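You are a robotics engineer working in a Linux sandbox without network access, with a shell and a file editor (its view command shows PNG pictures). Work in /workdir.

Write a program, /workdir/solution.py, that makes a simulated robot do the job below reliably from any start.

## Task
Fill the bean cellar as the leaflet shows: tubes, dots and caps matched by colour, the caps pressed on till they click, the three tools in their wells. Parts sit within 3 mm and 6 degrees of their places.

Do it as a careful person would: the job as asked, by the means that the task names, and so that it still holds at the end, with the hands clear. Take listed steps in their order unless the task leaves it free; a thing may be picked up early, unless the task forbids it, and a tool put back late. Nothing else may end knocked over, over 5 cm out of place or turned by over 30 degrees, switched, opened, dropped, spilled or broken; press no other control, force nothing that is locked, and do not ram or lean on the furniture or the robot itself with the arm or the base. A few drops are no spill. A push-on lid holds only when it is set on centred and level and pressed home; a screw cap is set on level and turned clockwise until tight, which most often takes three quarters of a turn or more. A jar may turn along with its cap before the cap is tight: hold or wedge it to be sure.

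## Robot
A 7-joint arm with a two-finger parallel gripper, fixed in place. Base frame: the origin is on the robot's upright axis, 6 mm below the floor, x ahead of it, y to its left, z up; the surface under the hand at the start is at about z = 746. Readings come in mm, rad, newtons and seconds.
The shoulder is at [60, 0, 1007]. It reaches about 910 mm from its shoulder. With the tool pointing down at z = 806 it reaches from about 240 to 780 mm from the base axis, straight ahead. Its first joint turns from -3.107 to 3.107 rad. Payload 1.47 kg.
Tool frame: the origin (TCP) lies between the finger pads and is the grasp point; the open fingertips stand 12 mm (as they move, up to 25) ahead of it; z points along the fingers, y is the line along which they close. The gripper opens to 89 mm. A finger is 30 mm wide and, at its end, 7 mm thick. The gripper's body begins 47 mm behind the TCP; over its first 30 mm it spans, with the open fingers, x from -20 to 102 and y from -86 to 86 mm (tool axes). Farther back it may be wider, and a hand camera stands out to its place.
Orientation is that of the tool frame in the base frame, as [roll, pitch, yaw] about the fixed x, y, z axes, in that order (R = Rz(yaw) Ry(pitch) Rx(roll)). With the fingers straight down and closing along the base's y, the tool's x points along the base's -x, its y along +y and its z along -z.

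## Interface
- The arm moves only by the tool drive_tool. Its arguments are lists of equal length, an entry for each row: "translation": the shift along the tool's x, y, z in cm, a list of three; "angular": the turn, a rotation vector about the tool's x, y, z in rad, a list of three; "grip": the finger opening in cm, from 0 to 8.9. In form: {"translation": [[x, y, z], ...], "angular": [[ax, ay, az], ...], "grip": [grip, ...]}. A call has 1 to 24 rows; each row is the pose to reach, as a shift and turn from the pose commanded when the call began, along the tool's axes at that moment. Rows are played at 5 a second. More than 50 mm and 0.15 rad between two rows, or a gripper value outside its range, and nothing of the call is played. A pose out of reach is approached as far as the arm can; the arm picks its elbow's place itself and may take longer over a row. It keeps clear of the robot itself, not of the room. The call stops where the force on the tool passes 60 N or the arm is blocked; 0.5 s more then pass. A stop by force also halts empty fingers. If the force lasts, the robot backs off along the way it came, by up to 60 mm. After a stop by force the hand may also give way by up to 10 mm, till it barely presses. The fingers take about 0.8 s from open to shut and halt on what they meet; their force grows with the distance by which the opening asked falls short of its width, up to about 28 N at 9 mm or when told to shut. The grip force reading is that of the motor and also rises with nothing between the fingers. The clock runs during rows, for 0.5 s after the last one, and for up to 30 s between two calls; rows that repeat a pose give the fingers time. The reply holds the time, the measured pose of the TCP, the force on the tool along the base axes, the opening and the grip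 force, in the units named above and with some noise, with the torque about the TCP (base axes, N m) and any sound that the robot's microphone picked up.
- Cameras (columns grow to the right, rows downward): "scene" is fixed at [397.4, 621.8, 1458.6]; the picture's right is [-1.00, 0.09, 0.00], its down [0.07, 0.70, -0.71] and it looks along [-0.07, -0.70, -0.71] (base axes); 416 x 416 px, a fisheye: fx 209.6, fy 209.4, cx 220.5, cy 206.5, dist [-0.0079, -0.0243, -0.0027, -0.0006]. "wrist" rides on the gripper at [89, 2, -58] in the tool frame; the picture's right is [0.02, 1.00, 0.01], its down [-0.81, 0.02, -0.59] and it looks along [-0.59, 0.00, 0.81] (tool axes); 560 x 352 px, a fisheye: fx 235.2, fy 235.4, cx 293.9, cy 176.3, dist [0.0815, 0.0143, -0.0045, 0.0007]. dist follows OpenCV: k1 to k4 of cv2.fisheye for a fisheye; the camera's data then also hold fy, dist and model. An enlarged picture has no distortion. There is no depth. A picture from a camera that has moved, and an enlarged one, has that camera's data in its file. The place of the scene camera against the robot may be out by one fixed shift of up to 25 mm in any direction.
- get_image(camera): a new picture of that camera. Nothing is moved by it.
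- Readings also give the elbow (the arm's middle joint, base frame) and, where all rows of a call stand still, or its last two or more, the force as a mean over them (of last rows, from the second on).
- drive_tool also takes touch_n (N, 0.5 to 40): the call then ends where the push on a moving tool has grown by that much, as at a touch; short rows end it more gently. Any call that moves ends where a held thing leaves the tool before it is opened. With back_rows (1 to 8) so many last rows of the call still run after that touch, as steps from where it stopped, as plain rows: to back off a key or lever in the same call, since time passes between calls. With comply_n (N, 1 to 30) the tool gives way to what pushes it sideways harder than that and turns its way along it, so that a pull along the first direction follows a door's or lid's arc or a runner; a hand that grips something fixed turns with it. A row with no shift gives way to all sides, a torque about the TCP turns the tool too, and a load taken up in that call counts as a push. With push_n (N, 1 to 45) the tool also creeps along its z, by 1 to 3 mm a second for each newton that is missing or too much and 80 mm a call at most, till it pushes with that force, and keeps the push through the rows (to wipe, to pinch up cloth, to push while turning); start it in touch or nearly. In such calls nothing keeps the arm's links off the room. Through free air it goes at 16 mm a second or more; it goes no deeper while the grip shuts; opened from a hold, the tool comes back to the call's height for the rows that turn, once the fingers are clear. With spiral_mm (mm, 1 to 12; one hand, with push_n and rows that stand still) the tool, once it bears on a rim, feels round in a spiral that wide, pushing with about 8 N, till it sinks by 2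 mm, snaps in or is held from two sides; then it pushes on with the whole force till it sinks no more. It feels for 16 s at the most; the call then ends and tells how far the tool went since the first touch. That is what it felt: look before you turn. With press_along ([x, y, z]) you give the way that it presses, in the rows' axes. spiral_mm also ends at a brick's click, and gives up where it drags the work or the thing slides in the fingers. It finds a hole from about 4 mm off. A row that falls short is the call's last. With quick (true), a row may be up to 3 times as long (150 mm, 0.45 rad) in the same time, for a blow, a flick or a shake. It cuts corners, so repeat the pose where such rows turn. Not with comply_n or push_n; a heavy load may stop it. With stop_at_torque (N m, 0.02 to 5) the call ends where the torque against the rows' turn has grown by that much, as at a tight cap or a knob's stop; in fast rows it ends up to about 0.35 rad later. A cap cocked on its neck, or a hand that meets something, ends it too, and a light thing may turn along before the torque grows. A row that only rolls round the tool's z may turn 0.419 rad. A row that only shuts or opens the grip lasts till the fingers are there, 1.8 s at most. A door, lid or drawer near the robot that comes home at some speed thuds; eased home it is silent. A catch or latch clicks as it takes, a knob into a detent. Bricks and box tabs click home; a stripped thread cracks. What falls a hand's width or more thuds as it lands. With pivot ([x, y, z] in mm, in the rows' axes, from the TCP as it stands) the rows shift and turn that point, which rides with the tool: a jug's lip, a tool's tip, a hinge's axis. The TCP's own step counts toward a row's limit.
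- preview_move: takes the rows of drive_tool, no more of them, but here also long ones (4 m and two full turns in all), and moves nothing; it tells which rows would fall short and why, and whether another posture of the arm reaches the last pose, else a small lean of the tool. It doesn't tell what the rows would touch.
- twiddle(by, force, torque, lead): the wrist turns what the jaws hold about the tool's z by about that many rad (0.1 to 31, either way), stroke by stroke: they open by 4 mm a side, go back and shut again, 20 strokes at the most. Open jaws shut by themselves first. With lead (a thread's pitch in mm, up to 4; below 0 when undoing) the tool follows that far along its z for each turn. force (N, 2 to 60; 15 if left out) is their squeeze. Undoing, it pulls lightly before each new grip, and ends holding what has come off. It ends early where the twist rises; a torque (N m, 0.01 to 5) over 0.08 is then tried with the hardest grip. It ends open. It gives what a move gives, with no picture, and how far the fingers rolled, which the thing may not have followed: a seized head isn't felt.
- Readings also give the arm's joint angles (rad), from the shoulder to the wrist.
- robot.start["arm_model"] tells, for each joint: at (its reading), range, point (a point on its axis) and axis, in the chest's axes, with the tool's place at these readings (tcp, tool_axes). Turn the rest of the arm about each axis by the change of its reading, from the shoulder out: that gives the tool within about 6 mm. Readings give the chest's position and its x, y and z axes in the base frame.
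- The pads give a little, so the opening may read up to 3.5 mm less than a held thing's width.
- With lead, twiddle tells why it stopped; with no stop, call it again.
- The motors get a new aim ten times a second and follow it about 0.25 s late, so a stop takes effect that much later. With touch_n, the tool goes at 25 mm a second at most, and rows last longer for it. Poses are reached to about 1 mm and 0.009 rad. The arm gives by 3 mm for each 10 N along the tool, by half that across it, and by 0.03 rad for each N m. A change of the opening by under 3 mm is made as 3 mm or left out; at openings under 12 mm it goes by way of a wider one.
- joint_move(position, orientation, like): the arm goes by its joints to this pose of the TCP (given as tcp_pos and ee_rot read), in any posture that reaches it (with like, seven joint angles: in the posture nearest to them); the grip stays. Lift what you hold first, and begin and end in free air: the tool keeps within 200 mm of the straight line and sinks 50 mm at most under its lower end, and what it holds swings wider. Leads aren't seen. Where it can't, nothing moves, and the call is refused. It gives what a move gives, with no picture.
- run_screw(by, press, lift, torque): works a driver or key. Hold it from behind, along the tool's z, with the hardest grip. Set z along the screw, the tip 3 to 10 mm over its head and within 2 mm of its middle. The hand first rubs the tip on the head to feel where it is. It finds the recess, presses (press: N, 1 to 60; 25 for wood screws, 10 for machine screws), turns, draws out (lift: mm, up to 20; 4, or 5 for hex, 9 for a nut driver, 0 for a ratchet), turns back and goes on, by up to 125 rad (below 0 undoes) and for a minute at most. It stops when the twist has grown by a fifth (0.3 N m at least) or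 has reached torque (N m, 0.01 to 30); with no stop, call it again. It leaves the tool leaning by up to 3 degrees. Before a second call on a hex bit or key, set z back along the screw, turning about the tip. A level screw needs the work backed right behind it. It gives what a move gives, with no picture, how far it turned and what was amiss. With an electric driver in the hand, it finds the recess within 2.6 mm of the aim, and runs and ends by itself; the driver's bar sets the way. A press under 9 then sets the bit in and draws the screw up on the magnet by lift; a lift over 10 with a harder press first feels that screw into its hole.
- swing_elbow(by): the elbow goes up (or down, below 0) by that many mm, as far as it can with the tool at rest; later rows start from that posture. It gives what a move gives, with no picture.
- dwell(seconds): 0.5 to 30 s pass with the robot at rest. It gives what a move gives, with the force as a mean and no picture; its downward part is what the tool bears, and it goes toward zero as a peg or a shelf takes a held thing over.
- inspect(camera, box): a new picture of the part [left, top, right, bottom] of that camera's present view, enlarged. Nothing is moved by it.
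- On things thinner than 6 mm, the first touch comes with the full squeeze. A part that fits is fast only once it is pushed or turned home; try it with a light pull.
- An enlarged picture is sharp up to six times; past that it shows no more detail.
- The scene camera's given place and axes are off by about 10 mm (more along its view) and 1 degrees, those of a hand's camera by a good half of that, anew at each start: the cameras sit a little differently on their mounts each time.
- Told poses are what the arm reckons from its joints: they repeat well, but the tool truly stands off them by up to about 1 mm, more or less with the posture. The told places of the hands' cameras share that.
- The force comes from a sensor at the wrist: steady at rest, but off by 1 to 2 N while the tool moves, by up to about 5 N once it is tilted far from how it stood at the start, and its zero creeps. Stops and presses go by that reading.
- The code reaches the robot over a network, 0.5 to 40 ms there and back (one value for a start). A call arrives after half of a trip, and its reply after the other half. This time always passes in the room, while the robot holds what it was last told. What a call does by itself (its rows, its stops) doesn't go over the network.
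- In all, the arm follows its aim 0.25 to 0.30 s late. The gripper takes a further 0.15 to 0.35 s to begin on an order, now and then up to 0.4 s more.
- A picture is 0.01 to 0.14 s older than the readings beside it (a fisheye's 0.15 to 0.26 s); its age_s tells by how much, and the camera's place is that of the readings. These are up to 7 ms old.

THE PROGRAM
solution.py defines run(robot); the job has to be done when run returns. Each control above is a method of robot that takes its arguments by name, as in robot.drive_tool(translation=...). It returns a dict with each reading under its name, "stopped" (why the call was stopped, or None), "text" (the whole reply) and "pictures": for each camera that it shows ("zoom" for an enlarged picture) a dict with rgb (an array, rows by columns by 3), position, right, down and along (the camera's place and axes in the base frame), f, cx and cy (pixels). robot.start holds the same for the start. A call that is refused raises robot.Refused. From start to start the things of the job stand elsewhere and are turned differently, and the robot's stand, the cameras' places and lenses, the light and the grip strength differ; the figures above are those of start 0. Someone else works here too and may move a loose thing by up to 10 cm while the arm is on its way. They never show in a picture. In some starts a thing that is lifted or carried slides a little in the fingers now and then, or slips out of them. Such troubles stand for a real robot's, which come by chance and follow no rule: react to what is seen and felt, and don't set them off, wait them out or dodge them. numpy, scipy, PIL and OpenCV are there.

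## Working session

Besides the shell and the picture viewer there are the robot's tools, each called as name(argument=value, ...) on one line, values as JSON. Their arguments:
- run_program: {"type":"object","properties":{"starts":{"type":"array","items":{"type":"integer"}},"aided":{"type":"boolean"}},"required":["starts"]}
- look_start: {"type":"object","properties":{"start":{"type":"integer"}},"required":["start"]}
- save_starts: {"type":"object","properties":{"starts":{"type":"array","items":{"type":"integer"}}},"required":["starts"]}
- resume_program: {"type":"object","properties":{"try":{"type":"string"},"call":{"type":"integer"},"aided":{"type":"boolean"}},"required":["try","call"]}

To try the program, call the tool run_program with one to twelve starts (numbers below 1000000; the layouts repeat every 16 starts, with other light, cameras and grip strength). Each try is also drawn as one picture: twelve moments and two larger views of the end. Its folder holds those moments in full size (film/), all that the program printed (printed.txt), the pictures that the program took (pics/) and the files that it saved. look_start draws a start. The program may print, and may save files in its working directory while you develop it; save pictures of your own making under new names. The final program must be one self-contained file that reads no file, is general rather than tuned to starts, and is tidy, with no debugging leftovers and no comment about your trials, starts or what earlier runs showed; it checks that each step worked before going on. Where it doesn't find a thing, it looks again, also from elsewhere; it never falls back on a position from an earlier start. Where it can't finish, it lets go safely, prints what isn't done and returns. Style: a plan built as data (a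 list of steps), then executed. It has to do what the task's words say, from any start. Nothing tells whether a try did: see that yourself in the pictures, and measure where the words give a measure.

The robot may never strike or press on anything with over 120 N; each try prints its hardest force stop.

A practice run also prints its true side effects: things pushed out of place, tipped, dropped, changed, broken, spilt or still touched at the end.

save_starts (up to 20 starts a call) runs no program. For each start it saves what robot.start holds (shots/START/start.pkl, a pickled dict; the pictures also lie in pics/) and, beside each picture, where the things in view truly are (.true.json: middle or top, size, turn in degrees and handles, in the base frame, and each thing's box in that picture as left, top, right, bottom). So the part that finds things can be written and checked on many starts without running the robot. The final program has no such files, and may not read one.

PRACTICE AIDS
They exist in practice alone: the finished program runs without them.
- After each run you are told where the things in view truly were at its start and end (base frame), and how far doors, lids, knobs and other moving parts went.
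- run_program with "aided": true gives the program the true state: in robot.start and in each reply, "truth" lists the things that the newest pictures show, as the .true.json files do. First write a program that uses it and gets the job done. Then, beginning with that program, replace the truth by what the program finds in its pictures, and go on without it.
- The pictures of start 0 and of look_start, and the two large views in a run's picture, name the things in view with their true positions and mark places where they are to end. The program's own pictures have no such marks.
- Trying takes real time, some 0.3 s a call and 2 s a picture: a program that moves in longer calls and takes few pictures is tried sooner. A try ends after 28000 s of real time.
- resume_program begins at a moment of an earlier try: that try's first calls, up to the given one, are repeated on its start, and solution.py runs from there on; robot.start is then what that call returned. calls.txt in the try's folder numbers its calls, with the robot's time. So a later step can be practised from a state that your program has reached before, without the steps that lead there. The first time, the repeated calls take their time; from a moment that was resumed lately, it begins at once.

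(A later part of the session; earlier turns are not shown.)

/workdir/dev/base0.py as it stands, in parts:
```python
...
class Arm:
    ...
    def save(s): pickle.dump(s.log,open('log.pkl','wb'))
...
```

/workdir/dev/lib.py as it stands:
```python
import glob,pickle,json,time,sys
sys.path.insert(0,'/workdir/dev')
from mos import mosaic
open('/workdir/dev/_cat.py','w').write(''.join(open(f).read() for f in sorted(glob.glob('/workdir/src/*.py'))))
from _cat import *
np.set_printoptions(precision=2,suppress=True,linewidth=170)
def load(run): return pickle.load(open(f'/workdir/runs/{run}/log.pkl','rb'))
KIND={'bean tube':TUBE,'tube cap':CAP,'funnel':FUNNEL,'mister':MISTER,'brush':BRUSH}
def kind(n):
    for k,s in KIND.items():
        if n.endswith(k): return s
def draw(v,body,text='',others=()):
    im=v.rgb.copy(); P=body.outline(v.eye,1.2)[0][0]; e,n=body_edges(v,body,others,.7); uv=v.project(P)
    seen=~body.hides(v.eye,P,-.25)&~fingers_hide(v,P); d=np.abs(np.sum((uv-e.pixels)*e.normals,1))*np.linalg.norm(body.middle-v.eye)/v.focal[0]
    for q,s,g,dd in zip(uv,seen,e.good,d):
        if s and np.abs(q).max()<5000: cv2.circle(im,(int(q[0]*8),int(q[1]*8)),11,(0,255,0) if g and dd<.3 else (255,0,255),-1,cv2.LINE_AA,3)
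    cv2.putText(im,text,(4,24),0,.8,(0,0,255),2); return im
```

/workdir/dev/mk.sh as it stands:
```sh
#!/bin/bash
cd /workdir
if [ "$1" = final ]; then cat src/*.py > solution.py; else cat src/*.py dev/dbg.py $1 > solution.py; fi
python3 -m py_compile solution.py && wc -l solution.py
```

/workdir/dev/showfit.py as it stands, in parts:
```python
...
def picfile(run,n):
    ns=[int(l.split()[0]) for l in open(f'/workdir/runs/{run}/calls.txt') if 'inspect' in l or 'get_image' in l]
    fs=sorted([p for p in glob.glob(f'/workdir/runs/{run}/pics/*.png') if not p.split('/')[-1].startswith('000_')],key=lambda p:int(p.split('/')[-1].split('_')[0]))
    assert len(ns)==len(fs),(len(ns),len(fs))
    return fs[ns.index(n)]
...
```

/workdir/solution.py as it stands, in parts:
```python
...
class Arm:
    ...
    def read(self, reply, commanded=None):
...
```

```bash
cd /workdir && dev/mk.sh final && awk 'length>120' solution.py; rm -rf dev/src_v5; cp -r src dev/src_v5; cp solution.py dev/final_v5.py; python3 - <<'EOF'
import re
s=open('/workdir/solution.py').read()
names=set(re.findall(r'^\s*def (\w+)',s,re.M))|set(re.findall(r'\b([A-Z][A-Z_]{2,})\b',s))
print([n for n in names if len(re.findall(r'\b'+n+r'\b',s))<2], 'is_well' in s, '_G[' in s)
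EOF
diff dev/final_v4.py solution.py
```

```text
1936 solution.py
['INTER_LINEAR', '__str__', 'BORDER_REPLICATE'] False False
550a551,554
> def hue_shift(a, b):
>     return (b - a + 3) % 6 - 3
> 
> 
552c556
<     return np.abs((a - b + 3) % 6 - 3)
---
>     return np.abs(hue_shift(a, b))
1275c1279,1280
<         self.hues = dict(zip(COLOURS, range(6)))  # colour -> its hue in this light
---
>         self.misses = collections.defaultdict(list)  # step -> points at which its part failed a last look
>         self.hues = {step: COLOURS.index(step.colour) for step in PLAN if step.colour}
1307c1312
<         return Body(step.shape, scale, foot + scale * (lift - WELL_DEPTH) * UP, hue=self.hues.get(step.colour))
---
>         return Body(step.shape, scale, foot + scale * (lift - WELL_DEPTH) * UP, hue=self.hues.get(step))
1483,1485c1488,1490
<                 if shape is CAP and hue_gap(hue, self.hues[step.colour]) < 0.7:
<                     self.hues[step.colour] = hue
<                 self.bodies[step] = replace(body, hue=self.hues.get(step.colour))
---
>                 if step.colour and hue_gap(self.hues[step], hue) < 0.9:
>                     self.hues[step] += 0.55 * hue_shift(self.hues[step], hue)  # the rest changes with the viewpoint
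>                 self.bodies[step] = replace(body, hue=self.hues.get(step))
1491,1492c1496,1498
<         evidence, (match, view, body) = max((weigh(views, guess, hiders) for guess in guesses), key=lambda w: w[0])
<         if evidence <= 0 or self.is_well(body):
---
>         weighed = [weigh(views, guess, hiders) for guess in guesses]
>         credible = [(evidence, fit) for evidence, fit in weighed if evidence > 0 and self.possible(fit[2])]
>         if not credible:
1495a1502
>         _, (match, view, body) = max(credible, key=lambda entry: entry[0])
1506a1514
>             self.misses[step].append(body.middle)
1531,1534c1539,1543
<     def is_well(self, body):
<         """Whether a seeming cap is the empty well that a tube has stood in."""
<         return body.shape is CAP and any(np.hypot(*(body.middle - home)[:2]) < 8 and body.middle[2] - home[2] < 16
<                                          for step, home in self.homes.items() if step.shape is TUBE)
---
>     def possible(self, body):
>         """An empty well can pass for a cap, or for the end of a long part that is sunk in the table."""
>         in_well = any(np.hypot(*(body.middle - home)[:2]) < 8 and body.middle[2] - home[2] < 16
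>                       for step, home in self.homes.items() if step.shape is TUBE)
>         return body.bottom > self.height(-25) and not (in_well and body.shape is CAP)
1549c1558,1559
<         return [body for score, body in best_distinct(polished, 4, 20) if score > 0.07]
---
>         likely = [(score, body) for score, body in polished if score > 0.07 and self.possible(body)]
>         return [body for _, body in best_distinct(likely, 4, 20)]
1564c1574,1578
<         if not any(self.confirm(step, guess) for guess in self.guesses(step)):
---
>         """Find a part anew; a place that has twice failed the last look is left till all others have failed too."""
>         guesses = (guess for guess in self.guesses(step)
>                    if sum(np.linalg.norm(guess.middle - miss) < 20 for miss in self.misses[step]) < 2)
>         if not any(self.confirm(step, guess) for guess in guesses):
>             self.misses[step].clear()
```

run_program(starts=[185,186,187,188,189,190,191,192,193,194,195,196])

```text
start 185: the program ran to its end; ended at 856 s after 507 calls; force stops 0; side effects: none; picture: runs/042_start185/film.png
truly, at the start (base frame, mm): bean cellar block middle [406.0, 279.0, 755.0], turned -43.0 degrees; red bean tube middle [597.0, 181.0, 785.0], turned 172.0 degrees; orange bean tube middle [647.0, 135.0, 785.0], turned -115.0 degrees; yellow bean tube middle [647.0, 234.0, 785.0], turned 124.0 degrees; green bean tube middle [382.0, 484.0, 780.0], turned 51.0 degrees; blue bean tube middle [696.0, 188.0, 785.0], turned 55.0 degrees; purple bean tube middle [696.0, 89.0, 785.0], turned -13.0 degrees; bean funnel middle [229.0, 555.0, 770.0], turned -174.0 degrees; bean mister middle [542.0, 98.0, 778.0], turned -3.0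 degrees; grinder brush middle [617.0, 28.0, 783.0], turned 169.0 degrees; red tube cap middle [218.0, 432.0, 760.0], turned 147.0 degrees; orange tube cap middle [133.0, 521.0, 760.0], turned -125.0 degrees; yellow tube cap middle [123.0, 424.0, 760.0], turned 28.0 degrees; green tube cap middle [150.0, 375.0, 760.0], turned 0.0 degrees; blue tube cap middle [80.0, 476.0, 760.0], turned -101.0 degrees; purple tube cap middle [162.0, 466.0, 760.0], turned 78.0 degrees
truly, at the end (base frame, mm): bean cellar block middle [406.0, 279.0, 755.0], turned -43.0 degrees; red bean tube middle [340.0, 379.0, 792.0], turned -143.0 degrees; orange bean tube middle [374.0, 348.0, 792.0], turned -147.0 degrees; yellow bean tube middle [408.0, 316.0, 792.0], turned 92.0 degrees; green bean tube middle [442.0, 285.0, 792.0], turned -34.0 degrees; blue bean tube middle [477.0, 253.0, 792.0], turned 9.0 degrees; purple bean tube middle [511.0, 222.0, 792.0], turned -49.0 degrees; bean funnel middle [320.0, 317.0, 778.0], turned 159.0 degrees; bean mister middle [385.0, 257.0, 785.0], turned 32.0 degrees; grinder brush middle [449.0, 197.0, 790.0], turned -147.0 degrees; red tube cap middle [340.0, 379.0, 834.0], turned 159.0 degrees; orange tube cap middle [374.0, 348.0, 834.0], turned 142.0 degrees; yellow tube cap middle [408.0, 316.0, 834.0], turned -66.0 degrees; green tube cap middle [442.0, 285.0, 834.0], turned -90.0 degrees; blue tube cap middle [477.0, 253.0, 834.0], turned 159.0 degrees; purple tube cap middle [511.0, 222.0, 834.0], turned -28.0 degrees
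The bean cellar is filled.

start 186: the program ran to its end; ended at 891 s after 527 calls; force stops 0; side effects: none; picture: runs/042_start186/film.png
truly, at the start (base frame, mm): bean cellar block middle [463.0, 231.0, 751.0], turned 35.0 degrees; red bean tube middle [381.0, 442.0, 779.0], turned -180.0 degrees; orange bean tube middle [339.0, 489.0, 779.0], turned -14.0 degrees; yellow bean tube middle [288.0, 443.0, 779.0], turned -114.0 degrees; green bean tube middle [460.0, 445.0, 775.0], turned 105.0 degrees; blue bean tube middle [331.0, 396.0, 779.0], turned 131.0 degrees; purple bean tube middle [373.0, 349.0, 779.0], turned -16.0 degrees; bean funnel middle [779.0, 35.0, 766.0], turned 78.0 degrees; bean mister middle [186.0, 437.0, 768.0], turned 117.0 degrees; grinder brush middle [295.0, 297.0, 778.0], turned -161.0 degrees; red tube cap middle [734.0, -58.0, 756.0], turned -166.0 degrees; orange tube cap middle [669.0, -103.0, 756.0], turned -95.0 degrees; yellow tube cap middle [647.0, -49.0, 756.0], turned 67.0 degrees; green tube cap middle [707.0, -8.0, 756.0], turned 42.0 degrees; blue tube cap middle [608.0, -2.0, 756.0], turned 70.0 degrees; purple tube cap middle [658.0, 5.0, 756.0], turned -8.0 degrees
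truly, at the end (base frame, mm): bean cellar block middle [463.0, 231.0, 751.0], turned 35.0 degrees; red bean tube middle [358.0, 191.0, 786.0], turned 162.0 degrees; orange bean tube middle [394.0, 216.0, 786.0], turned -40.0 degrees; yellow bean tube middle [430.0, 241.0, 786.0], turned -150.0 degrees; green bean tube middle [466.0, 267.0, 786.0], turned 91.0 degrees; blue bean tube middle [502.0, 292.0, 786.0], turned 110.0 degrees; purple bean tube middle [538.0, 317.0, 786.0], turned -30.0 degrees; bean funnel middle [413.0, 160.0, 773.0], turned -160.0 degrees; bean mister middle [480.0, 208.0, 779.0], turned 4.0 degrees; grinder brush middle [548.0, 256.0, 784.0], turned 108.0 degrees; red tube cap middle [358.0, 191.0, 826.0], turned -93.0 degrees; orange tube cap middle [394.0, 216.0, 826.0], turned -33.0 degrees; yellow tube cap middle [430.0, 241.0, 826.0], turned -163.0 degrees; green tube cap middle [466.0, 267.0, 826.0], turned 108.0 degrees; blue tube cap middle [502.0, 292.0, 826.0], turned 75.0 degrees; purple tube cap middle [538.0, 317.0, 826.0], turned 1.0 degrees
purple cap: it slipped out of the fingers
The bean cellar is filled.

start 187: the program ran to its end; ended at 929 s after 566 calls; force stops 0; side effects: none; picture: runs/042_start187/film.png
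truly, at the start (base frame, mm): bean cellar block middle [486.0, 291.0, 755.0], turned -120.0 degrees; red bean tube middle [333.0, 475.0, 785.0], turned 146.0 degrees; orange bean tube middle [285.0, 624.0, 785.0], turned 172.0 degrees; yellow bean tube middle [334.0, 576.0, 785.0], turned -119.0 degrees; green bean tube middle [398.0, 448.0, 780.0], turned 37.0 degrees; blue bean tube middle [233.0, 570.0, 785.0], turned -79.0 degrees; purple bean tube middle [283.0, 523.0, 785.0], turned 170.0 degrees; bean funnel middle [759.0, 174.0, 771.0], turned -121.0 degrees; bean mister middle [239.0, 656.0, 773.0], turned 124.0 degrees; grinder brush middle [252.0, 413.0, 783.0], turned -142.0 degrees; red tube cap middle [716.0, -1.0, 760.0], turned -167.0 degrees; orange tube cap middle [635.0, 128.0, 760.0], turned -165.0 degrees; yellow tube cap middle [592.0, 53.0, 760.0], turned 77.0 degrees; green tube cap middle [699.0, 92.0, 760.0], turned -109.0 degrees; blue tube cap middle [779.0, 54.0, 760.0], turned 110.0 degrees; purple tube cap middle [654.0, 22.0, 760.0], turned -19.0 degrees
truly, at the end (base frame, mm): bean cellar block middle [486.0, 291.0, 755.0], turned -120.0 degrees; red bean tube middle [572.0, 380.0, 793.0], turned 71.0 degrees; orange bean tube middle [548.0, 338.0, 793.0], turned 107.0 degrees; yellow bean tube middle [524.0, 297.0, 793.0], turned -154.0 degrees; green bean tube middle [500.0, 256.0, 793.0], turned 14.0 degrees; blue bean tube middle [476.0, 215.0, 793.0], turned -139.0 degrees; purple bean tube middle [452.0, 173.0, 793.0], turned 132.0 degrees; bean funnel middle [504.0, 385.0, 778.0], turned -150.0 degrees; bean mister middle [459.0, 307.0, 785.0], turned 19.0 degrees; grinder brush middle [413.0, 229.0, 791.0], turned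 119.0 degrees; red tube cap middle [572.0, 380.0, 836.0], turned -137.0 degrees; orange tube cap middle [548.0, 338.0, 836.0], turned 92.0 degrees; yellow tube cap middle [524.0, 297.0, 836.0], turned 104.0 degrees; green tube cap middle [500.0, 256.0, 836.0], turned -87.0 degrees; blue tube cap middle [476.0, 215.0, 836.0], turned 1.0 degrees; purple tube cap middle [452.0, 173.0, 836.0], turned 10.0 degrees
The bean cellar is filled.

start 188: the program ran to its end; ended at 916 s after 544 calls; force stops 0; side effects: none; picture: runs/042_start188/film.png
truly, at the start (base frame, mm): bean cellar block middle [504.0, 389.0, 761.0], turned -76.0 degrees; red bean tube middle [294.0, 465.0, 788.0], turned -46.0 degrees; orange bean tube middle [255.0, 512.0, 788.0], turned 10.0 degrees; yellow bean tube middle [185.0, 648.0, 784.0], turned -119.0 degrees; green bean tube middle [414.0, 584.0, 784.0], turned -62.0 degrees; blue bean tube middle [307.0, 554.0, 788.0], turned -31.0 degrees; purple bean tube middle [217.0, 560.0, 788.0], turned 90.0 degrees; bean funnel middle [690.0, 183.0, 775.0], turned 22.0 degrees; bean mister middle [141.0, 600.0, 777.0], turned -161.0 degrees; grinder brush middle [216.0, 419.0, 787.0], turned 112.0 degrees; red tube cap middle [574.0, 73.0, 766.0], turned -165.0 degrees; orange tube cap middle [633.0, 147.0, 766.0], turned 49.0 degrees; yellow tube cap middle [637.0, 79.0, 766.0], turned -149.0 degrees; blue tube cap middle [589.0, 164.0, 766.0], turned 111.0 degrees; purple tube cap middle [532.0, 100.0, 766.0], turned -131.0 degrees; bean tube board middle [241.0, 500.0, 750.0], turned -51.0 degrees
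truly, at the end (base frame, mm): bean cellar block middle [504.0, 388.0, 761.0], turned -76.0 degrees; red bean tube middle [504.0, 498.0, 795.0], turned -82.0 degrees; orange bean tube middle [514.0, 457.0, 795.0], turned -131.0 degrees; yellow bean tube middle [524.0, 416.0, 795.0], turned 104.0 degrees; green bean tube middle [535.0, 375.0, 795.0], turned 177.0 degrees; blue bean tube middle [545.0, 333.0, 795.0], turned -159.0 degrees; purple bean tube middle [556.0, 292.0, 795.0], turned -46.0 degrees; bean funnel middle [457.0, 459.0, 782.0], turned -175.0 degrees; bean mister middle [476.0, 382.0, 788.0], turned 132.0 degrees; grinder brush middle [495.0, 304.0, 793.0], turned 56.0 degrees; red tube cap middle [504.0, 498.0, 834.0], turned -76.0 degrees; orange tube cap middle [514.0, 457.0, 834.0], turned 118.0 degrees; yellow tube cap middle [524.0, 416.0, 834.0], turned -83.0 degrees; green tube cap middle [535.0, 375.0, 834.0], turned 60.0 degrees; blue tube cap middle [545.0, 333.0, 834.0], turned -177.0 degrees; purple tube cap middle [556.0, 292.0, 834.0], turned 156.0 degrees
The bean cellar is filled.

start 189: the program ran to its end; ended at 776 s after 454 calls; force stops 0; side effects: none; picture: runs/042_start189/film.png
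truly, at the start (base frame, mm): bean cellar block middle [596.0, 263.0, 769.0], turned -139.0 degrees; red bean tube middle [431.0, 426.0, 799.0], turned 105.0 degrees; orange bean tube middle [279.0, 588.0, 794.0], turned 94.0 degrees; yellow bean tube middle [382.0, 670.0, 794.0], turned 28.0 degrees; green bean tube middle [450.0, 521.0, 799.0], turned -30.0 degrees; blue bean tube middle [392.0, 480.0, 799.0], turned 120.0 degrees; purple bean tube middle [489.0, 467.0, 799.0], turned 112.0 degrees; bean funnel middle [828.0, 119.0, 785.0], turned 155.0 degrees; bean mister middle [284.0, 465.0, 792.0], turned -113.0 degrees; grinder brush middle [343.0, 382.0, 797.0], turned -129.0 degrees; red tube cap middle [713.0, 110.0, 774.0], turned 17.0 degrees; orange tube cap middle [747.0, 59.0, 774.0], turned -116.0 degrees; yellow tube cap middle [777.0, -10.0, 774.0], turned 126.0 degrees; green tube cap middle [664.0, 87.0, 774.0], turned -29.0 degrees; blue tube cap middle [696.0, 32.0, 774.0], turned 144.0 degrees; purple tube cap middle [724.0, -34.0, 774.0], turned -3.0 degrees
truly, at the end (base frame, mm): bean cellar block middle [596.0, 263.0, 769.0], turned -139.0 degrees; red bean tube middle [702.0, 317.0, 806.0], turned 82.0 degrees; orange bean tube middle [667.0, 286.0, 806.0], turned 37.0 degrees; yellow bean tube middle [633.0, 256.0, 806.0], turned -9.0 degrees; green bean tube middle [598.0, 226.0, 806.0], turned -97.0 degrees; blue bean tube middle [564.0, 197.0, 806.0], turned 77.0 degrees; purple bean tube middle [529.0, 166.0, 806.0], turned 75.0 degrees; bean funnel middle [642.0, 343.0, 792.0], turned 112.0 degrees; bean mister middle [576.0, 286.0, 799.0], turned 134.0 degrees; grinder brush middle [511.0, 229.0, 804.0], turned -66.0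 degrees; red tube cap middle [702.0, 317.0, 847.0], turned 60.0 degrees; orange tube cap middle [667.0, 286.0, 847.0], turned -65.0 degrees; yellow tube cap middle [633.0, 256.0, 847.0], turned 153.0 degrees; green tube cap middle [598.0, 226.0, 847.0], turned 0.0 degrees; blue tube cap middle [564.0, 197.0, 847.0], turned 152.0 degrees; purple tube cap middle [529.0, 166.0, 847.0], turned 11.0 degrees
The bean cellar is filled.

start 190: the program ran to its end; ended at 867 s after 532 calls; force stops 0; side effects: none; picture: runs/042_start190/film.png
truly, at the start (base frame, mm): bean cellar block middle [457.0, 268.0, 770.0], turned -33.0 degrees; red bean tube middle [337.0, 585.0, 799.0], turned -135.0 degrees; orange bean tube middle [325.0, 438.0, 799.0], turned 97.0 degrees; yellow bean tube middle [299.0, 497.0, 799.0], turned -159.0 degrees; green bean tube middle [495.0, 477.0, 794.0], turned 39.0 degrees; blue bean tube middle [272.0, 557.0, 799.0], turned -93.0 degrees; purple bean tube middle [363.0, 526.0, 799.0], turned -75.0 degrees; bean funnel middle [714.0, 39.0, 785.0], turned -106.0 degrees; bean mister middle [247.0, 617.0, 787.0], turned 78.0 degrees; grinder brush middle [232.0, 413.0, 797.0], turned 81.0 degrees; red tube cap middle [563.0, -94.0, 775.0], turned -29.0 degrees; orange tube cap middle [519.0, 29.0, 775.0], turned 108.0 degrees; yellow tube cap middle [605.0, 56.0, 775.0], turned 171.0 degrees; green tube cap middle [561.0, -26.0, 775.0], turned -131.0 degrees; blue tube cap middle [647.0, -60.0, 775.0], turned 79.0 degrees; purple tube cap middle [611.0, -9.0, 775.0], turned 62.0 degrees
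truly, at the end (base frame, mm): bean cellar block middle [457.0, 268.0, 770.0], turned -33.0 degrees; red bean tube middle [378.0, 353.0, 806.0], turned -157.0 degrees; orange bean tube middle [416.0, 329.0, 806.0], turned 19.0 degrees; yellow bean tube middle [454.0, 304.0, 806.0], turned 118.0 degrees; green bean tube middle [492.0, 279.0, 806.0], turned -27.0 degrees; blue bean tube middle [530.0, 255.0, 806.0], turned 177.0 degrees; purple bean tube middle [568.0, 230.0, 806.0], turned -153.0 degrees; bean funnel middle [369.0, 289.0, 792.0], turned -53.0 degrees; bean mister middle [441.0, 242.0, 799.0], turned 61.0 degrees; grinder brush middle [512.0, 196.0, 804.0], turned -94.0 degrees; red tube cap middle [378.0, 353.0, 847.0], turned 114.0 degrees; orange tube cap middle [416.0, 329.0, 847.0], turned 101.0 degrees; yellow tube cap middle [454.0, 304.0, 847.0], turned 121.0 degrees; green tube cap middle [492.0, 279.0, 847.0], turned -131.0 degrees; blue tube cap middle [530.0, 255.0, 847.0], turned 81.0 degrees; purple tube cap middle [568.0, 230.0, 847.0], turned 46.0 degrees
The bean cellar is filled.

start 191: the program ran to its end; ended at 855 s after 522 calls; force stops 0; side effects: none; picture: runs/042_start191/film.png
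truly, at the start (base frame, mm): bean cellar block middle [494.0, 203.0, 758.0], turned -53.0 degrees; red bean tube middle [278.0, 487.0, 788.0], turned 25.0 degrees; orange bean tube middle [328.0, 339.0, 788.0], turned -84.0 degrees; yellow bean tube middle [227.0, 433.0, 788.0], turned 59.0 degrees; green bean tube middle [485.0, 373.0, 783.0], turned -102.0 degrees; blue bean tube middle [278.0, 386.0, 788.0], turned -56.0 degrees; purple bean tube middle [328.0, 441.0, 788.0], turned 6.0 degrees; bean funnel middle [762.0, 57.0, 773.0], turned 141.0 degrees; bean mister middle [182.0, 466.0, 776.0], turned -26.0 degrees; grinder brush middle [248.0, 276.0, 786.0], turned 61.0 degrees; red tube cap middle [652.0, -15.0, 763.0], turned -107.0 degrees; orange tube cap middle [614.0, -50.0, 763.0], turned 29.0 degrees; yellow tube cap middle [578.0, 14.0, 763.0], turned 18.0 degrees; green tube cap middle [740.0, -45.0, 763.0], turned 175.0 degrees; blue tube cap middle [666.0, -131.0, 763.0], turned 43.0 degrees; purple tube cap middle [648.0, 38.0, 763.0], turned 60.0 degrees
truly, at the end (base frame, mm): bean cellar block middle [494.0, 203.0, 758.0], turned -53.0 degrees; red bean tube middle [447.0, 317.0, 796.0], turned -30.0 degrees; orange bean tube middle [475.0, 279.0, 796.0], turned 151.0 degrees; yellow bean tube middle [504.0, 240.0, 796.0], turned -65.0 degrees; green bean tube middle [532.0, 201.0, 796.0], turned 177.0 degrees; blue bean tube middle [561.0, 163.0, 796.0], turned -155.0 degrees; purple bean tube middle [589.0, 125.0, 796.0], turned -92.0 degrees; bean funnel middle [415.0, 256.0, 781.0], turned 172.0 degrees; bean mister middle [469.0, 183.0, 788.0], turned -65.0 degrees; grinder brush middle [522.0, 111.0, 794.0], turned 26.0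 degrees; red tube cap middle [447.0, 317.0, 839.0], turned -77.0 degrees; orange tube cap middle [475.0, 279.0, 839.0], turned 14.0 degrees; yellow tube cap middle [504.0, 240.0, 839.0], turned -7.0 degrees; green tube cap middle [532.0, 201.0, 839.0], turned 139.0 degrees; blue tube cap middle [561.0, 163.0, 839.0], turned 31.0 degrees; purple tube cap middle [589.0, 125.0, 839.0], turned 18.0 degrees
The bean cellar is filled.

start 192: the program ran to its end; ended at 772 s after 466 calls; force stops 0; side effects: none; picture: runs/042_start192/film.png
truly, at the start (base frame, mm): bean cellar block middle [515.0, 309.0, 767.0], turned -31.0 degrees; red bean tube middle [603.0, 14.0, 796.0], turned 86.0 degrees; orange bean tube middle [170.0, 546.0, 791.0], turned -89.0 degrees; yellow bean tube middle [647.0, -34.0, 796.0], turned 27.0 degrees; green bean tube middle [612.0, 111.0, 796.0], turned 158.0 degrees; blue bean tube middle [559.0, 63.0, 796.0], turned 28.0 degrees; purple bean tube middle [656.0, 62.0, 796.0], turned 142.0 degrees; bean funnel middle [243.0, 399.0, 782.0], turned -109.0 degrees; bean mister middle [761.0, 89.0, 789.0], turned 71.0 degrees; grinder brush middle [693.0, 164.0, 794.0], turned -163.0 degrees; red tube cap middle [356.0, 528.0, 772.0], turned -49.0 degrees; orange tube cap middle [249.0, 501.0, 772.0], turned 112.0 degrees; yellow tube cap middle [299.0, 583.0, 772.0], turned -157.0 degrees; green tube cap middle [369.0, 441.0, 772.0], turned 124.0 degrees; blue tube cap middle [401.0, 500.0, 772.0], turned -26.0 degrees; purple tube cap middle [325.0, 484.0, 772.0], turned 91.0 degrees
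truly, at the end (base frame, mm): bean cellar block middle [515.0, 309.0, 767.0], turned -31.0 degrees; red bean tube middle [432.0, 391.0, 803.0], turned 128.0 degrees; orange bean tube middle [470.0, 368.0, 803.0], turned 177.0 degrees; yellow bean tube middle [510.0, 345.0, 803.0], turned 14.0 degrees; green bean tube middle [549.0, 322.0, 803.0], turned 137.0 degrees; blue bean tube middle [588.0, 298.0, 803.0], turned 4.0 degrees; purple bean tube middle [626.0, 275.0, 803.0], turned 119.0 degrees; bean funnel middle [425.0, 327.0, 789.0], turned -113.0 degrees; bean mister middle [499.0, 283.0, 796.0], turned 92.0 degrees; grinder brush middle [572.0, 239.0, 801.0], turned 76.0 degrees; red tube cap middle [432.0, 391.0, 844.0], turned 76.0 degrees; orange tube cap middle [470.0, 368.0, 844.0], turned 29.0 degrees; yellow tube cap middle [510.0, 345.0, 844.0], turned 120.0 degrees; green tube cap middle [549.0, 322.0, 844.0], turned 18.0 degrees; blue tube cap middle [588.0, 298.0, 844.0], turned -98.0 degrees; purple tube cap middle [626.0, 275.0, 844.0], turned 13.0 degrees
The bean cellar is filled.

start 193: the program ran to its end; ended at 791 s after 481 calls; force stops 0; side effects: none; picture: runs/042_start193/film.png
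truly, at the start (base frame, mm): bean cellar block middle [482.0, 363.0, 761.0], turned 48.0 degrees; red bean tube middle [662.0, 164.0, 790.0], turned -11.0 degrees; orange bean tube middle [216.0, 691.0, 785.0], turned 48.0 degrees; yellow bean tube middle [612.0, 205.0, 790.0], turned -35.0 degrees; green bean tube middle [617.0, 110.0, 790.0], turned -131.0 degrees; blue bean tube middle [567.0, 152.0, 790.0], turned 113.0 degrees; purple bean tube middle [667.0, 68.0, 790.0], turned 166.0 degrees; bean funnel middle [221.0, 497.0, 776.0], turned 140.0 degrees; bean mister middle [761.0, 204.0, 783.0], turned 9.0 degrees; grinder brush middle [685.0, 269.0, 788.0], turned 90.0 degrees; red tube cap middle [308.0, 561.0, 766.0], turned -7.0 degrees; orange tube cap middle [295.0, 640.0, 766.0], turned 6.0 degrees; yellow tube cap middle [251.0, 591.0, 766.0], turned 77.0 degrees; green tube cap middle [325.0, 511.0, 766.0], turned 142.0 degrees; blue tube cap middle [373.0, 540.0, 766.0], turned 84.0 degrees; purple tube cap middle [347.0, 611.0, 766.0], turned -147.0 degrees
truly, at the end (base frame, mm): bean cellar block middle [482.0, 363.0, 761.0], turned 48.0 degrees; red bean tube middle [386.0, 298.0, 797.0], turned 31.0 degrees; orange bean tube middle [417.0, 331.0, 797.0], turned 19.0 degrees; yellow bean tube middle [446.0, 365.0, 797.0], turned -7.0 degrees; green bean tube middle [476.0, 399.0, 797.0], turned -93.0 degrees; blue bean tube middle [506.0, 433.0, 797.0], turned 145.0 degrees; purple bean tube middle [536.0, 466.0, 797.0], turned -150.0 degrees; bean funnel middle [448.0, 280.0, 783.0], turned 27.0 degrees; bean mister middle [504.0, 344.0, 790.0], turned 100.0 degrees; grinder brush middle [561.0, 407.0, 795.0], turned 25.0 degrees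; red tube cap middle [386.0, 298.0, 837.0], turned -89.0 degrees; orange tube cap middle [417.0, 331.0, 837.0], turned -66.0 degrees; yellow tube cap middle [446.0, 365.0, 837.0], turned 83.0 degrees; green tube cap middle [476.0, 399.0, 837.0], turned 142.0 degrees; blue tube cap middle [506.0, 433.0, 837.0], turned 88.0 degrees; purple tube cap middle [536.0, 466.0, 837.0], turned -168.0 degrees
The bean cellar is filled.

start 194: the program ran to its end; ended at 1013 s after 582 calls; force stops 0; side effects: none; picture: runs/042_start194/film.png
truly, at the start (base frame, mm): bean cellar block middle [396.0, 279.0, 753.0], turned 55.0 degrees; red bean tube middle [344.0, 499.0, 781.0], turned -87.0 degrees; orange bean tube middle [205.0, 532.0, 781.0], turned -157.0 degrees; yellow bean tube middle [252.0, 490.0, 781.0], turned -28.0 degrees; green bean tube middle [297.0, 541.0, 781.0], turned -177.0 degrees; blue bean tube middle [299.0, 449.0, 781.0], turned -133.0 degrees; purple bean tube middle [250.0, 583.0, 781.0], turned -40.0 degrees; bean funnel middle [720.0, 125.0, 767.0], turned 74.0 degrees; bean mister middle [161.0, 581.0, 769.0], turned -146.0 degrees; grinder brush middle [227.0, 390.0, 779.0], turned 43.0 degrees; red tube cap middle [613.0, -14.0, 757.0], turned 77.0 degrees; orange tube cap middle [650.0, 51.0, 757.0], turned -61.0 degrees; yellow tube cap middle [623.0, 91.0, 757.0], turned -24.0 degrees; green tube cap middle [652.0, -42.0, 757.0], turned 80.0 degrees; blue tube cap middle [585.0, 40.0, 757.0], turned -24.0 degrees; purple tube cap middle [690.0, 14.0, 757.0], turned 32.0 degrees
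truly, at the end (base frame, mm): bean cellar block middle [396.0, 279.0, 753.0], turned 55.0 degrees; red bean tube middle [313.0, 205.0, 787.0], turned -98.0 degrees; orange bean tube middle [337.0, 241.0, 787.0], turned 161.0 degrees; yellow bean tube middle [362.0, 277.0, 787.0], turned -48.0 degrees; green bean tube middle [387.0, 312.0, 787.0], turned 157.0 degrees; blue bean tube middle [411.0, 348.0, 787.0], turned -154.0 degrees; purple bean tube middle [436.0, 384.0, 787.0], turned -72.0 degrees; bean funnel middle [374.0, 195.0, 774.0], turned 29.0 degrees; bean mister middle [420.0, 263.0, 781.0], turned 114.0 degrees; grinder brush middle [467.0, 330.0, 785.0], turned -44.0 degrees; red tube cap middle [313.0, 205.0, 827.0], turned 121.0 degrees; orange tube cap middle [337.0, 241.0, 827.0], turned 35.0 degrees; yellow tube cap middle [362.0, 277.0, 827.0], turned 38.0 degrees; green tube cap middle [387.0, 312.0, 827.0], turned 150.0 degrees; blue tube cap middle [411.0, 348.0, 827.0], turned 41.0 degrees; purple tube cap middle [436.0, 384.0, 827.0], turned 40.0 degrees
purple cap: it slipped out of the fingers
The bean cellar is filled.

start 195: the program ran to its end; ended at 841 s after 515 calls; force stops 0; side effects: none; picture: runs/042_start195/film.png
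truly, at the start (base frame, mm): bean cellar block middle [473.0, -124.0, 765.0], turned -15.0 degrees; red bean tube middle [554.0, 202.0, 796.0], turned -70.0 degrees; orange bean tube middle [458.0, 285.0, 790.0], turned -145.0 degrees; yellow bean tube middle [474.0, 141.0, 796.0], turned 42.0 degrees; green bean tube middle [620.0, 91.0, 790.0], turned -39.0 degrees; blue bean tube middle [547.0, 134.0, 796.0], turned 19.0 degrees; purple bean tube middle [467.0, 72.0, 796.0], turned 0.0 degrees; bean funnel middle [577.0, -424.0, 781.0], turned -107.0 degrees; bean mister middle [530.0, 286.0, 783.0], turned -85.0 degrees; grinder brush middle [369.0, 97.0, 793.0], turned -128.0 degrees; red tube cap middle [488.0, -326.0, 770.0], turned 167.0 degrees; orange tube cap middle [448.0, -467.0, 770.0], turned 22.0 degrees; yellow tube cap middle [371.0, -488.0, 770.0], turned -41.0 degrees; green tube cap middle [380.0, -418.0, 770.0], turned 67.0 degrees; blue tube cap middle [423.0, -321.0, 770.0], turned -71.0 degrees; purple tube cap middle [477.0, -403.0, 770.0], turned 74.0 degrees
truly, at the end (base frame, mm): bean cellar block middle [473.0, -124.0, 765.0], turned -15.0 degrees; red bean tube middle [365.0, -65.0, 803.0], turned -124.0 degrees; orange bean tube middle [412.0, -77.0, 803.0], turned 165.0 degrees; yellow bean tube middle [458.0, -89.0, 803.0], turned -8.0 degrees; green bean tube middle [504.0, -102.0, 803.0], turned -106.0 degrees; blue bean tube middle [549.0, -114.0, 803.0], turned -12.0 degrees; purple bean tube middle [596.0, -127.0, 803.0], turned -26.0 degrees; bean funnel middle [378.0, -132.0, 788.0], turned -174.0 degrees; bean mister middle [465.0, -155.0, 796.0], turned 155.0 degrees; grinder brush middle [551.0, -178.0, 801.0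], turned 125.0 degrees; red tube cap middle [365.0, -65.0, 846.0], turned -141.0 degrees; orange tube cap middle [412.0, -77.0, 846.0], turned 87.0 degrees; yellow tube cap middle [458.0, -89.0, 846.0], turned 31.0 degrees; green tube cap middle [504.0, -102.0, 846.0], turned 74.0 degrees; blue tube cap middle [549.0, -114.0, 846.0], turned -14.0 degrees; purple tube cap middle [596.0, -127.0, 846.0], turned 103.0 degrees
The bean cellar is filled.

start 196: the program ran to its end; ended at 867 s after 523 calls; force stops 0; side effects: none; picture: runs/042_start196/film.png
truly, at the start (base frame, mm): bean cellar block middle [540.0, 379.0, 765.0], turned 9.0 degrees; red bean tube middle [323.0, 667.0, 792.0], turned 145.0 degrees; orange bean tube middle [234.0, 659.0, 787.0], turned -50.0 degrees; yellow bean tube middle [390.0, 546.0, 792.0], turned -138.0 degrees; green bean tube middle [497.0, 636.0, 787.0], turned 52.0 degrees; blue bean tube middle [374.0, 634.0, 792.0], turned -162.0 degrees; purple bean tube middle [339.0, 579.0, 792.0], turned 107.0 degrees; bean funnel middle [751.0, 239.0, 779.0], turned 147.0 degrees; bean mister middle [172.0, 582.0, 780.0], turned 159.0 degrees; grinder brush middle [330.0, 480.0, 790.0], turned -41.0 degrees; red tube cap middle [692.0, 148.0, 769.0], turned -112.0 degrees; orange tube cap middle [598.0, 149.0, 769.0], turned 122.0 degrees; yellow tube cap middle [628.0, 111.0, 769.0], turned 13.0 degrees; green tube cap middle [748.0, 139.0, 769.0], turned 117.0 degrees; blue tube cap middle [630.0, 202.0, 769.0], turned -160.0 degrees; purple tube cap middle [712.0, 85.0, 769.0], turned -10.0 degrees
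truly, at the end (base frame, mm): bean cellar block middle [540.0, 379.0, 765.0], turned 9.0 degrees; red bean tube middle [433.0, 390.0, 798.0], turned 138.0 degrees; orange bean tube middle [474.0, 396.0, 798.0], turned -116.0 degrees; yellow bean tube middle [516.0, 402.0, 798.0], turned -172.0 degrees; green bean tube middle [557.0, 408.0, 798.0], turned 5.0 degrees; blue bean tube middle [599.0, 415.0, 798.0], turned 143.0 degrees; purple bean tube middle [640.0, 421.0, 798.0], turned 51.0 degrees; bean funnel middle [466.0, 340.0, 785.0], turned -134.0 degrees; bean mister middle [544.0, 353.0, 792.0], turned 12.0 degrees; grinder brush middle [622.0, 364.0, 796.0], turned -3.0 degrees; red tube cap middle [433.0, 390.0, 836.0], turned 48.0 degrees; orange tube cap middle [474.0, 396.0, 836.0], turned -175.0 degrees; yellow tube cap middle [516.0, 402.0, 836.0], turned 37.0 degrees; green tube cap middle [557.0, 408.0, 836.0], turned 99.0 degrees; blue tube cap middle [599.0, 415.0, 836.0], turned -156.0 degrees; purple tube cap middle [640.0, 421.0, 836.0], turned 12.0 degrees
The bean cellar is filled.
```

```bash
cd /workdir && cat > /tmp/chk.py <<'EOF'
import numpy as np
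from scipy.optimize import least_squares
# block xyz,yaw | 6 tubes xy | funnel, mister, brush xy | z of tube, funnel, mister, brush, cap
D={185:"406 279 755 -43 340 379 374 348 408 316 442 285 477 253 511 222 320 317 385 257 449 197 792 778 785 790 834",
186:"463 231 751 35 358 191 394 216 430 241 466 267 502 292 538 317 413 160 480 208 548 256 786 773 779 784 826",
187:"486 291 755 -120 572 380 548 338 524 297 500 256 476 215 452 173 504 385 459 307 413 229 793 778 785 791 836",
188:"504 388 761 -76 504 498 514 457 524 416 535 375 545 333 556 292 457 459 476 382 495 304 795 782 788 793 834",
189:"596 263 769 -139 702 317 667 286 633 256 598 226 564 197 529 166 642 343 576 286 511 229 806 792 799 804 847",
190:"457 268 770 -33 378 353 416 329 454 304 492 279 530 255 568 230 369 289 441 242 512 196 806 792 799 804 847",
191:"494 203 758 -53 447 317 475 279 504 240 532 201 561 163 589 125 415 256 469 183 522 111 796 781 788 794 839",
192:"515 309 767 -31 432 391 470 368 510 345 549 322 588 298 626 275 425 327 499 283 572 239 803 789 796 801 844",
193:"482 363 761 48 386 298 417 331 446 365 476 399 506 433 536 466 448 280 504 344 561 407 797 783 790 795 837",
194:"396 279 753 55 313 205 337 241 362 277 387 312 411 348 436 384 374 195 420 263 467 330 787 774 781 785 827",
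195:"473 -124 765 -15 365 -65 412 -77 458 -89 504 -102 549 -114 596 -127 378 -132 465 -155 551 -178 803 788 796 801 846",
196:"540 379 765 9 433 390 474 396 516 402 557 408 599 415 640 421 466 340 544 353 622 364 798 785 792 796 836"}
M=np.array([[-112.5+45*i,28] for i in range(6)]+[[-85,-30],[0,-30],[85,-30]])
for k,s in D.items():
    v=np.array(s.split(),float); P=v[4:22].reshape(-1,2)-v[:2]
    f=lambda x:(x[0]*M@np.array([[np.cos(x[1]),np.sin(x[1])],[-np.sin(x[1]),np.cos(x[1])]])-P).ravel()
    r=least_squares(f,[1,np.radians(v[3])]); sc=r.x[0]
    z=v[22:]-(v[2]+sc*(20-28+np.array([44,30,37,42,85])))
    print(k,'worst xy %.1f'%np.linalg.norm(r.fun.reshape(-1,2),axis=1).max(),'z',z.round(1))
EOF
python3 /tmp/chk.py; cmp solution.py runs/042_start196/solution.py && echo same-as-run; grep -n "#" solution.py | grep -v "# -" | cut -c1-150; python3 - <<'EOF'
import sys; sys.path.insert(0,'/workdir/dev')
from showfit import *
ims=[]
for k in range(185,197):
    run=f'042_start{k}'; G=[int(l.split()[0]) for l in open(f'runs/{run}/calls.txt') if 'get_image' in l]
    ims.append(np.array(Image.open(picfile(run,G[7])).convert('RGB'))[:230,100:520])
Image.fromarray(np.vstack([np.hstack(ims[i:i+3]) for i in range(0,12,3)])).resize((1638,1196),Image.LANCZOS).save('/tmp/m.png')
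EOF
```

```text
185 worst xy 1.3 z [-0.2  0.3  0.  -0.1 -0.6]
186 worst xy 1.3 z [-0.1  0.5 -0.3 -0.2 -0.1]
187 worst xy 0.9 z [-0.2 -0.4 -0.8 -0.1 -0.7]
188 worst xy 1.3 z [ 0.   0.2 -0.4 -0.1  0.3]
189 worst xy 1.4 z [ 0.3  0.6  0.4  0.3 -0.5]
190 worst xy 0.8 z [-0.3 -0.2 -0.2 -0.2 -0.5]
191 worst xy 1.2 z [-0.3 -0.4 -0.8 -0.2 -0.9]
192 worst xy 1.1 z [-0.3 -0.2 -0.2 -0.3 -0.6]
193 worst xy 1.0 z [-0.  -0.  -0.  -0.  -1.1]
194 worst xy 0.9 z [-0.7 -0.2  0.  -0.8 -0.2]
195 worst xy 0.9 z [-0.1 -0.3  0.3  0.  -0.4]
196 worst xy 1.6 z [-0.5 -0.5  0.  -0.6 -0.7]
same-as-run
233:# Drawing of the block's top at scale 1, as (x, y, radius); the scale is measured.
366:    profile: tuple      # (height, radius) from foot to top
367:    rings: tuple        # (height, radius) of the edges that run round it
368:    sides: tuple        # spans of height over which its flanks show
369:    paints: tuple       # (height, radius, look) of telling spots
370:    grip_from: float    # height that the fingertips reach down to
371:    grip_at: float      # height at which the pads bear
372:    grip_lying: tuple   # such heights for when it lies on its side, the best first
373:    blunt_rings: tuple = ()  # edges that show only on the far side, against the background
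375:    roughness: float = 0.3  # how far its true edges may stray from these
376:    fair_match: float = 0.42  # of its outline; chance edges stay under it
377:    max_lean: float = 2.2  # more for a part that can come to rest on its head
378:    tinted: tuple = ()  # (height, radius) of spots that have the part's own colour
379:    shaded: tuple = ()  # heights of some light spots and, last, of a black one
542:COLOUR_WHEEL = (-3, 21, 46, 122, 218, 269, 357, 381)  # their angles, and once more round to orange
907:WRIST_BEHIND, WRIST_ASIDE = 247.0, 76.0  # from the TCP
910:PLAIN_POSTURE = (0.0, 0.0, 1.75, 0.0, 1.39)  # of the middle joints: the upper arm upright, the fingers down
966:        self.held = None    # the part in the fingers, in the tool's axes
1081:        if self.wrist_overturned():  # it only turns back with the fingers raised
1120:TRAVEL_HEIGHT = 230.0   # of the TCP over the table
1121:LEAN_LIMIT = 0.3        # a part that leans less than this stands, upright or on its head
1123:EDGE_TILTS = (0.12, -0.12)  # for a hold with the pads' edges, where a part stands close by another
1125:INVERTED_TILTS = {0.95: 0, 0.8: 10, 0.65: 25, -0.4: 40, 0.0: 70}  # with their costs
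1126:SWIVELS = (0.0, 0.35, -0.35)  # of the hand round a lying part
1133:    axes: np.ndarray    # of the tool
1134:    offset: np.ndarray  # of the TCP from the part's foot
1135:    width: float        # of the part between the pads
1136:    opening: float      # of the fingers on their way to it
1236:# One stage for each picture of the leaflet; within a stage the order is free.
1249:WELL_DEPTH = 28.0       # at scale 1, as the next three
1252:RESTING_HEIGHTS = (0.0, 5.0, BOARD_HEIGHT, 40.0)  # on the table, in a board's well, on a board, on the block
1253:CLEAR_HEIGHT = 122.0    # over the table; no part reaches this high
1254:SURVEY_HEIGHT = 315.0   # of the TCP
1255:SURVEY_STATIONS = ((-0.85, 380), (-0.35, 380), (0.15, 380), (0.6, 380), (1.05, 380),  # bearing from the block's,
1256:                   (0.9, 590), (0.6, 590), (0.25, 590), (-0.2, 590), (-0.6, 590))     # distance from the shoulder
1257:SIDE_LOOKS = ((0, 0), (1.2, 0), (-1.2, 0), (2.3, 0), (-2.3, 0), (0, 1.0), (0.8, 1.0), (-0.8, 1.0))  # roll, tilt
1258:DOWNWARD_TILT = 0.57    # of the tool, for the camera to look down
1260:DETOUR = 100.0          # cost of having to put a part down and take it anew
1261:CRAMPED = 40.0          # cost of a pose at which the hand may graze something
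1274:        self.holes = {}     # colour -> its hole in the block's drawing
1275:        self.bodies = {}    # step -> its part, where that is known to stand
1276:        self.homes = {}     # step -> a point on which its part has stood upright
1277:        self.seen = {}      # step -> its part as it was last seen at rest
1278:        self.lost = {}      # step -> where its part was missed
1279:        self.misses = collections.defaultdict(list)  # step -> points at which its part failed a last look
1489:                    self.hues[step] += 0.55 * hue_shift(self.hues[step], hue)  # the rest changes with the viewpoint
1592:        self.holding = None  # the step whose part was taken last
1593:        self.origin = None   # the pose at which it was taken
1594:        self.tried = collections.defaultdict(list)  # step -> poses at which it was tried to take its part
```

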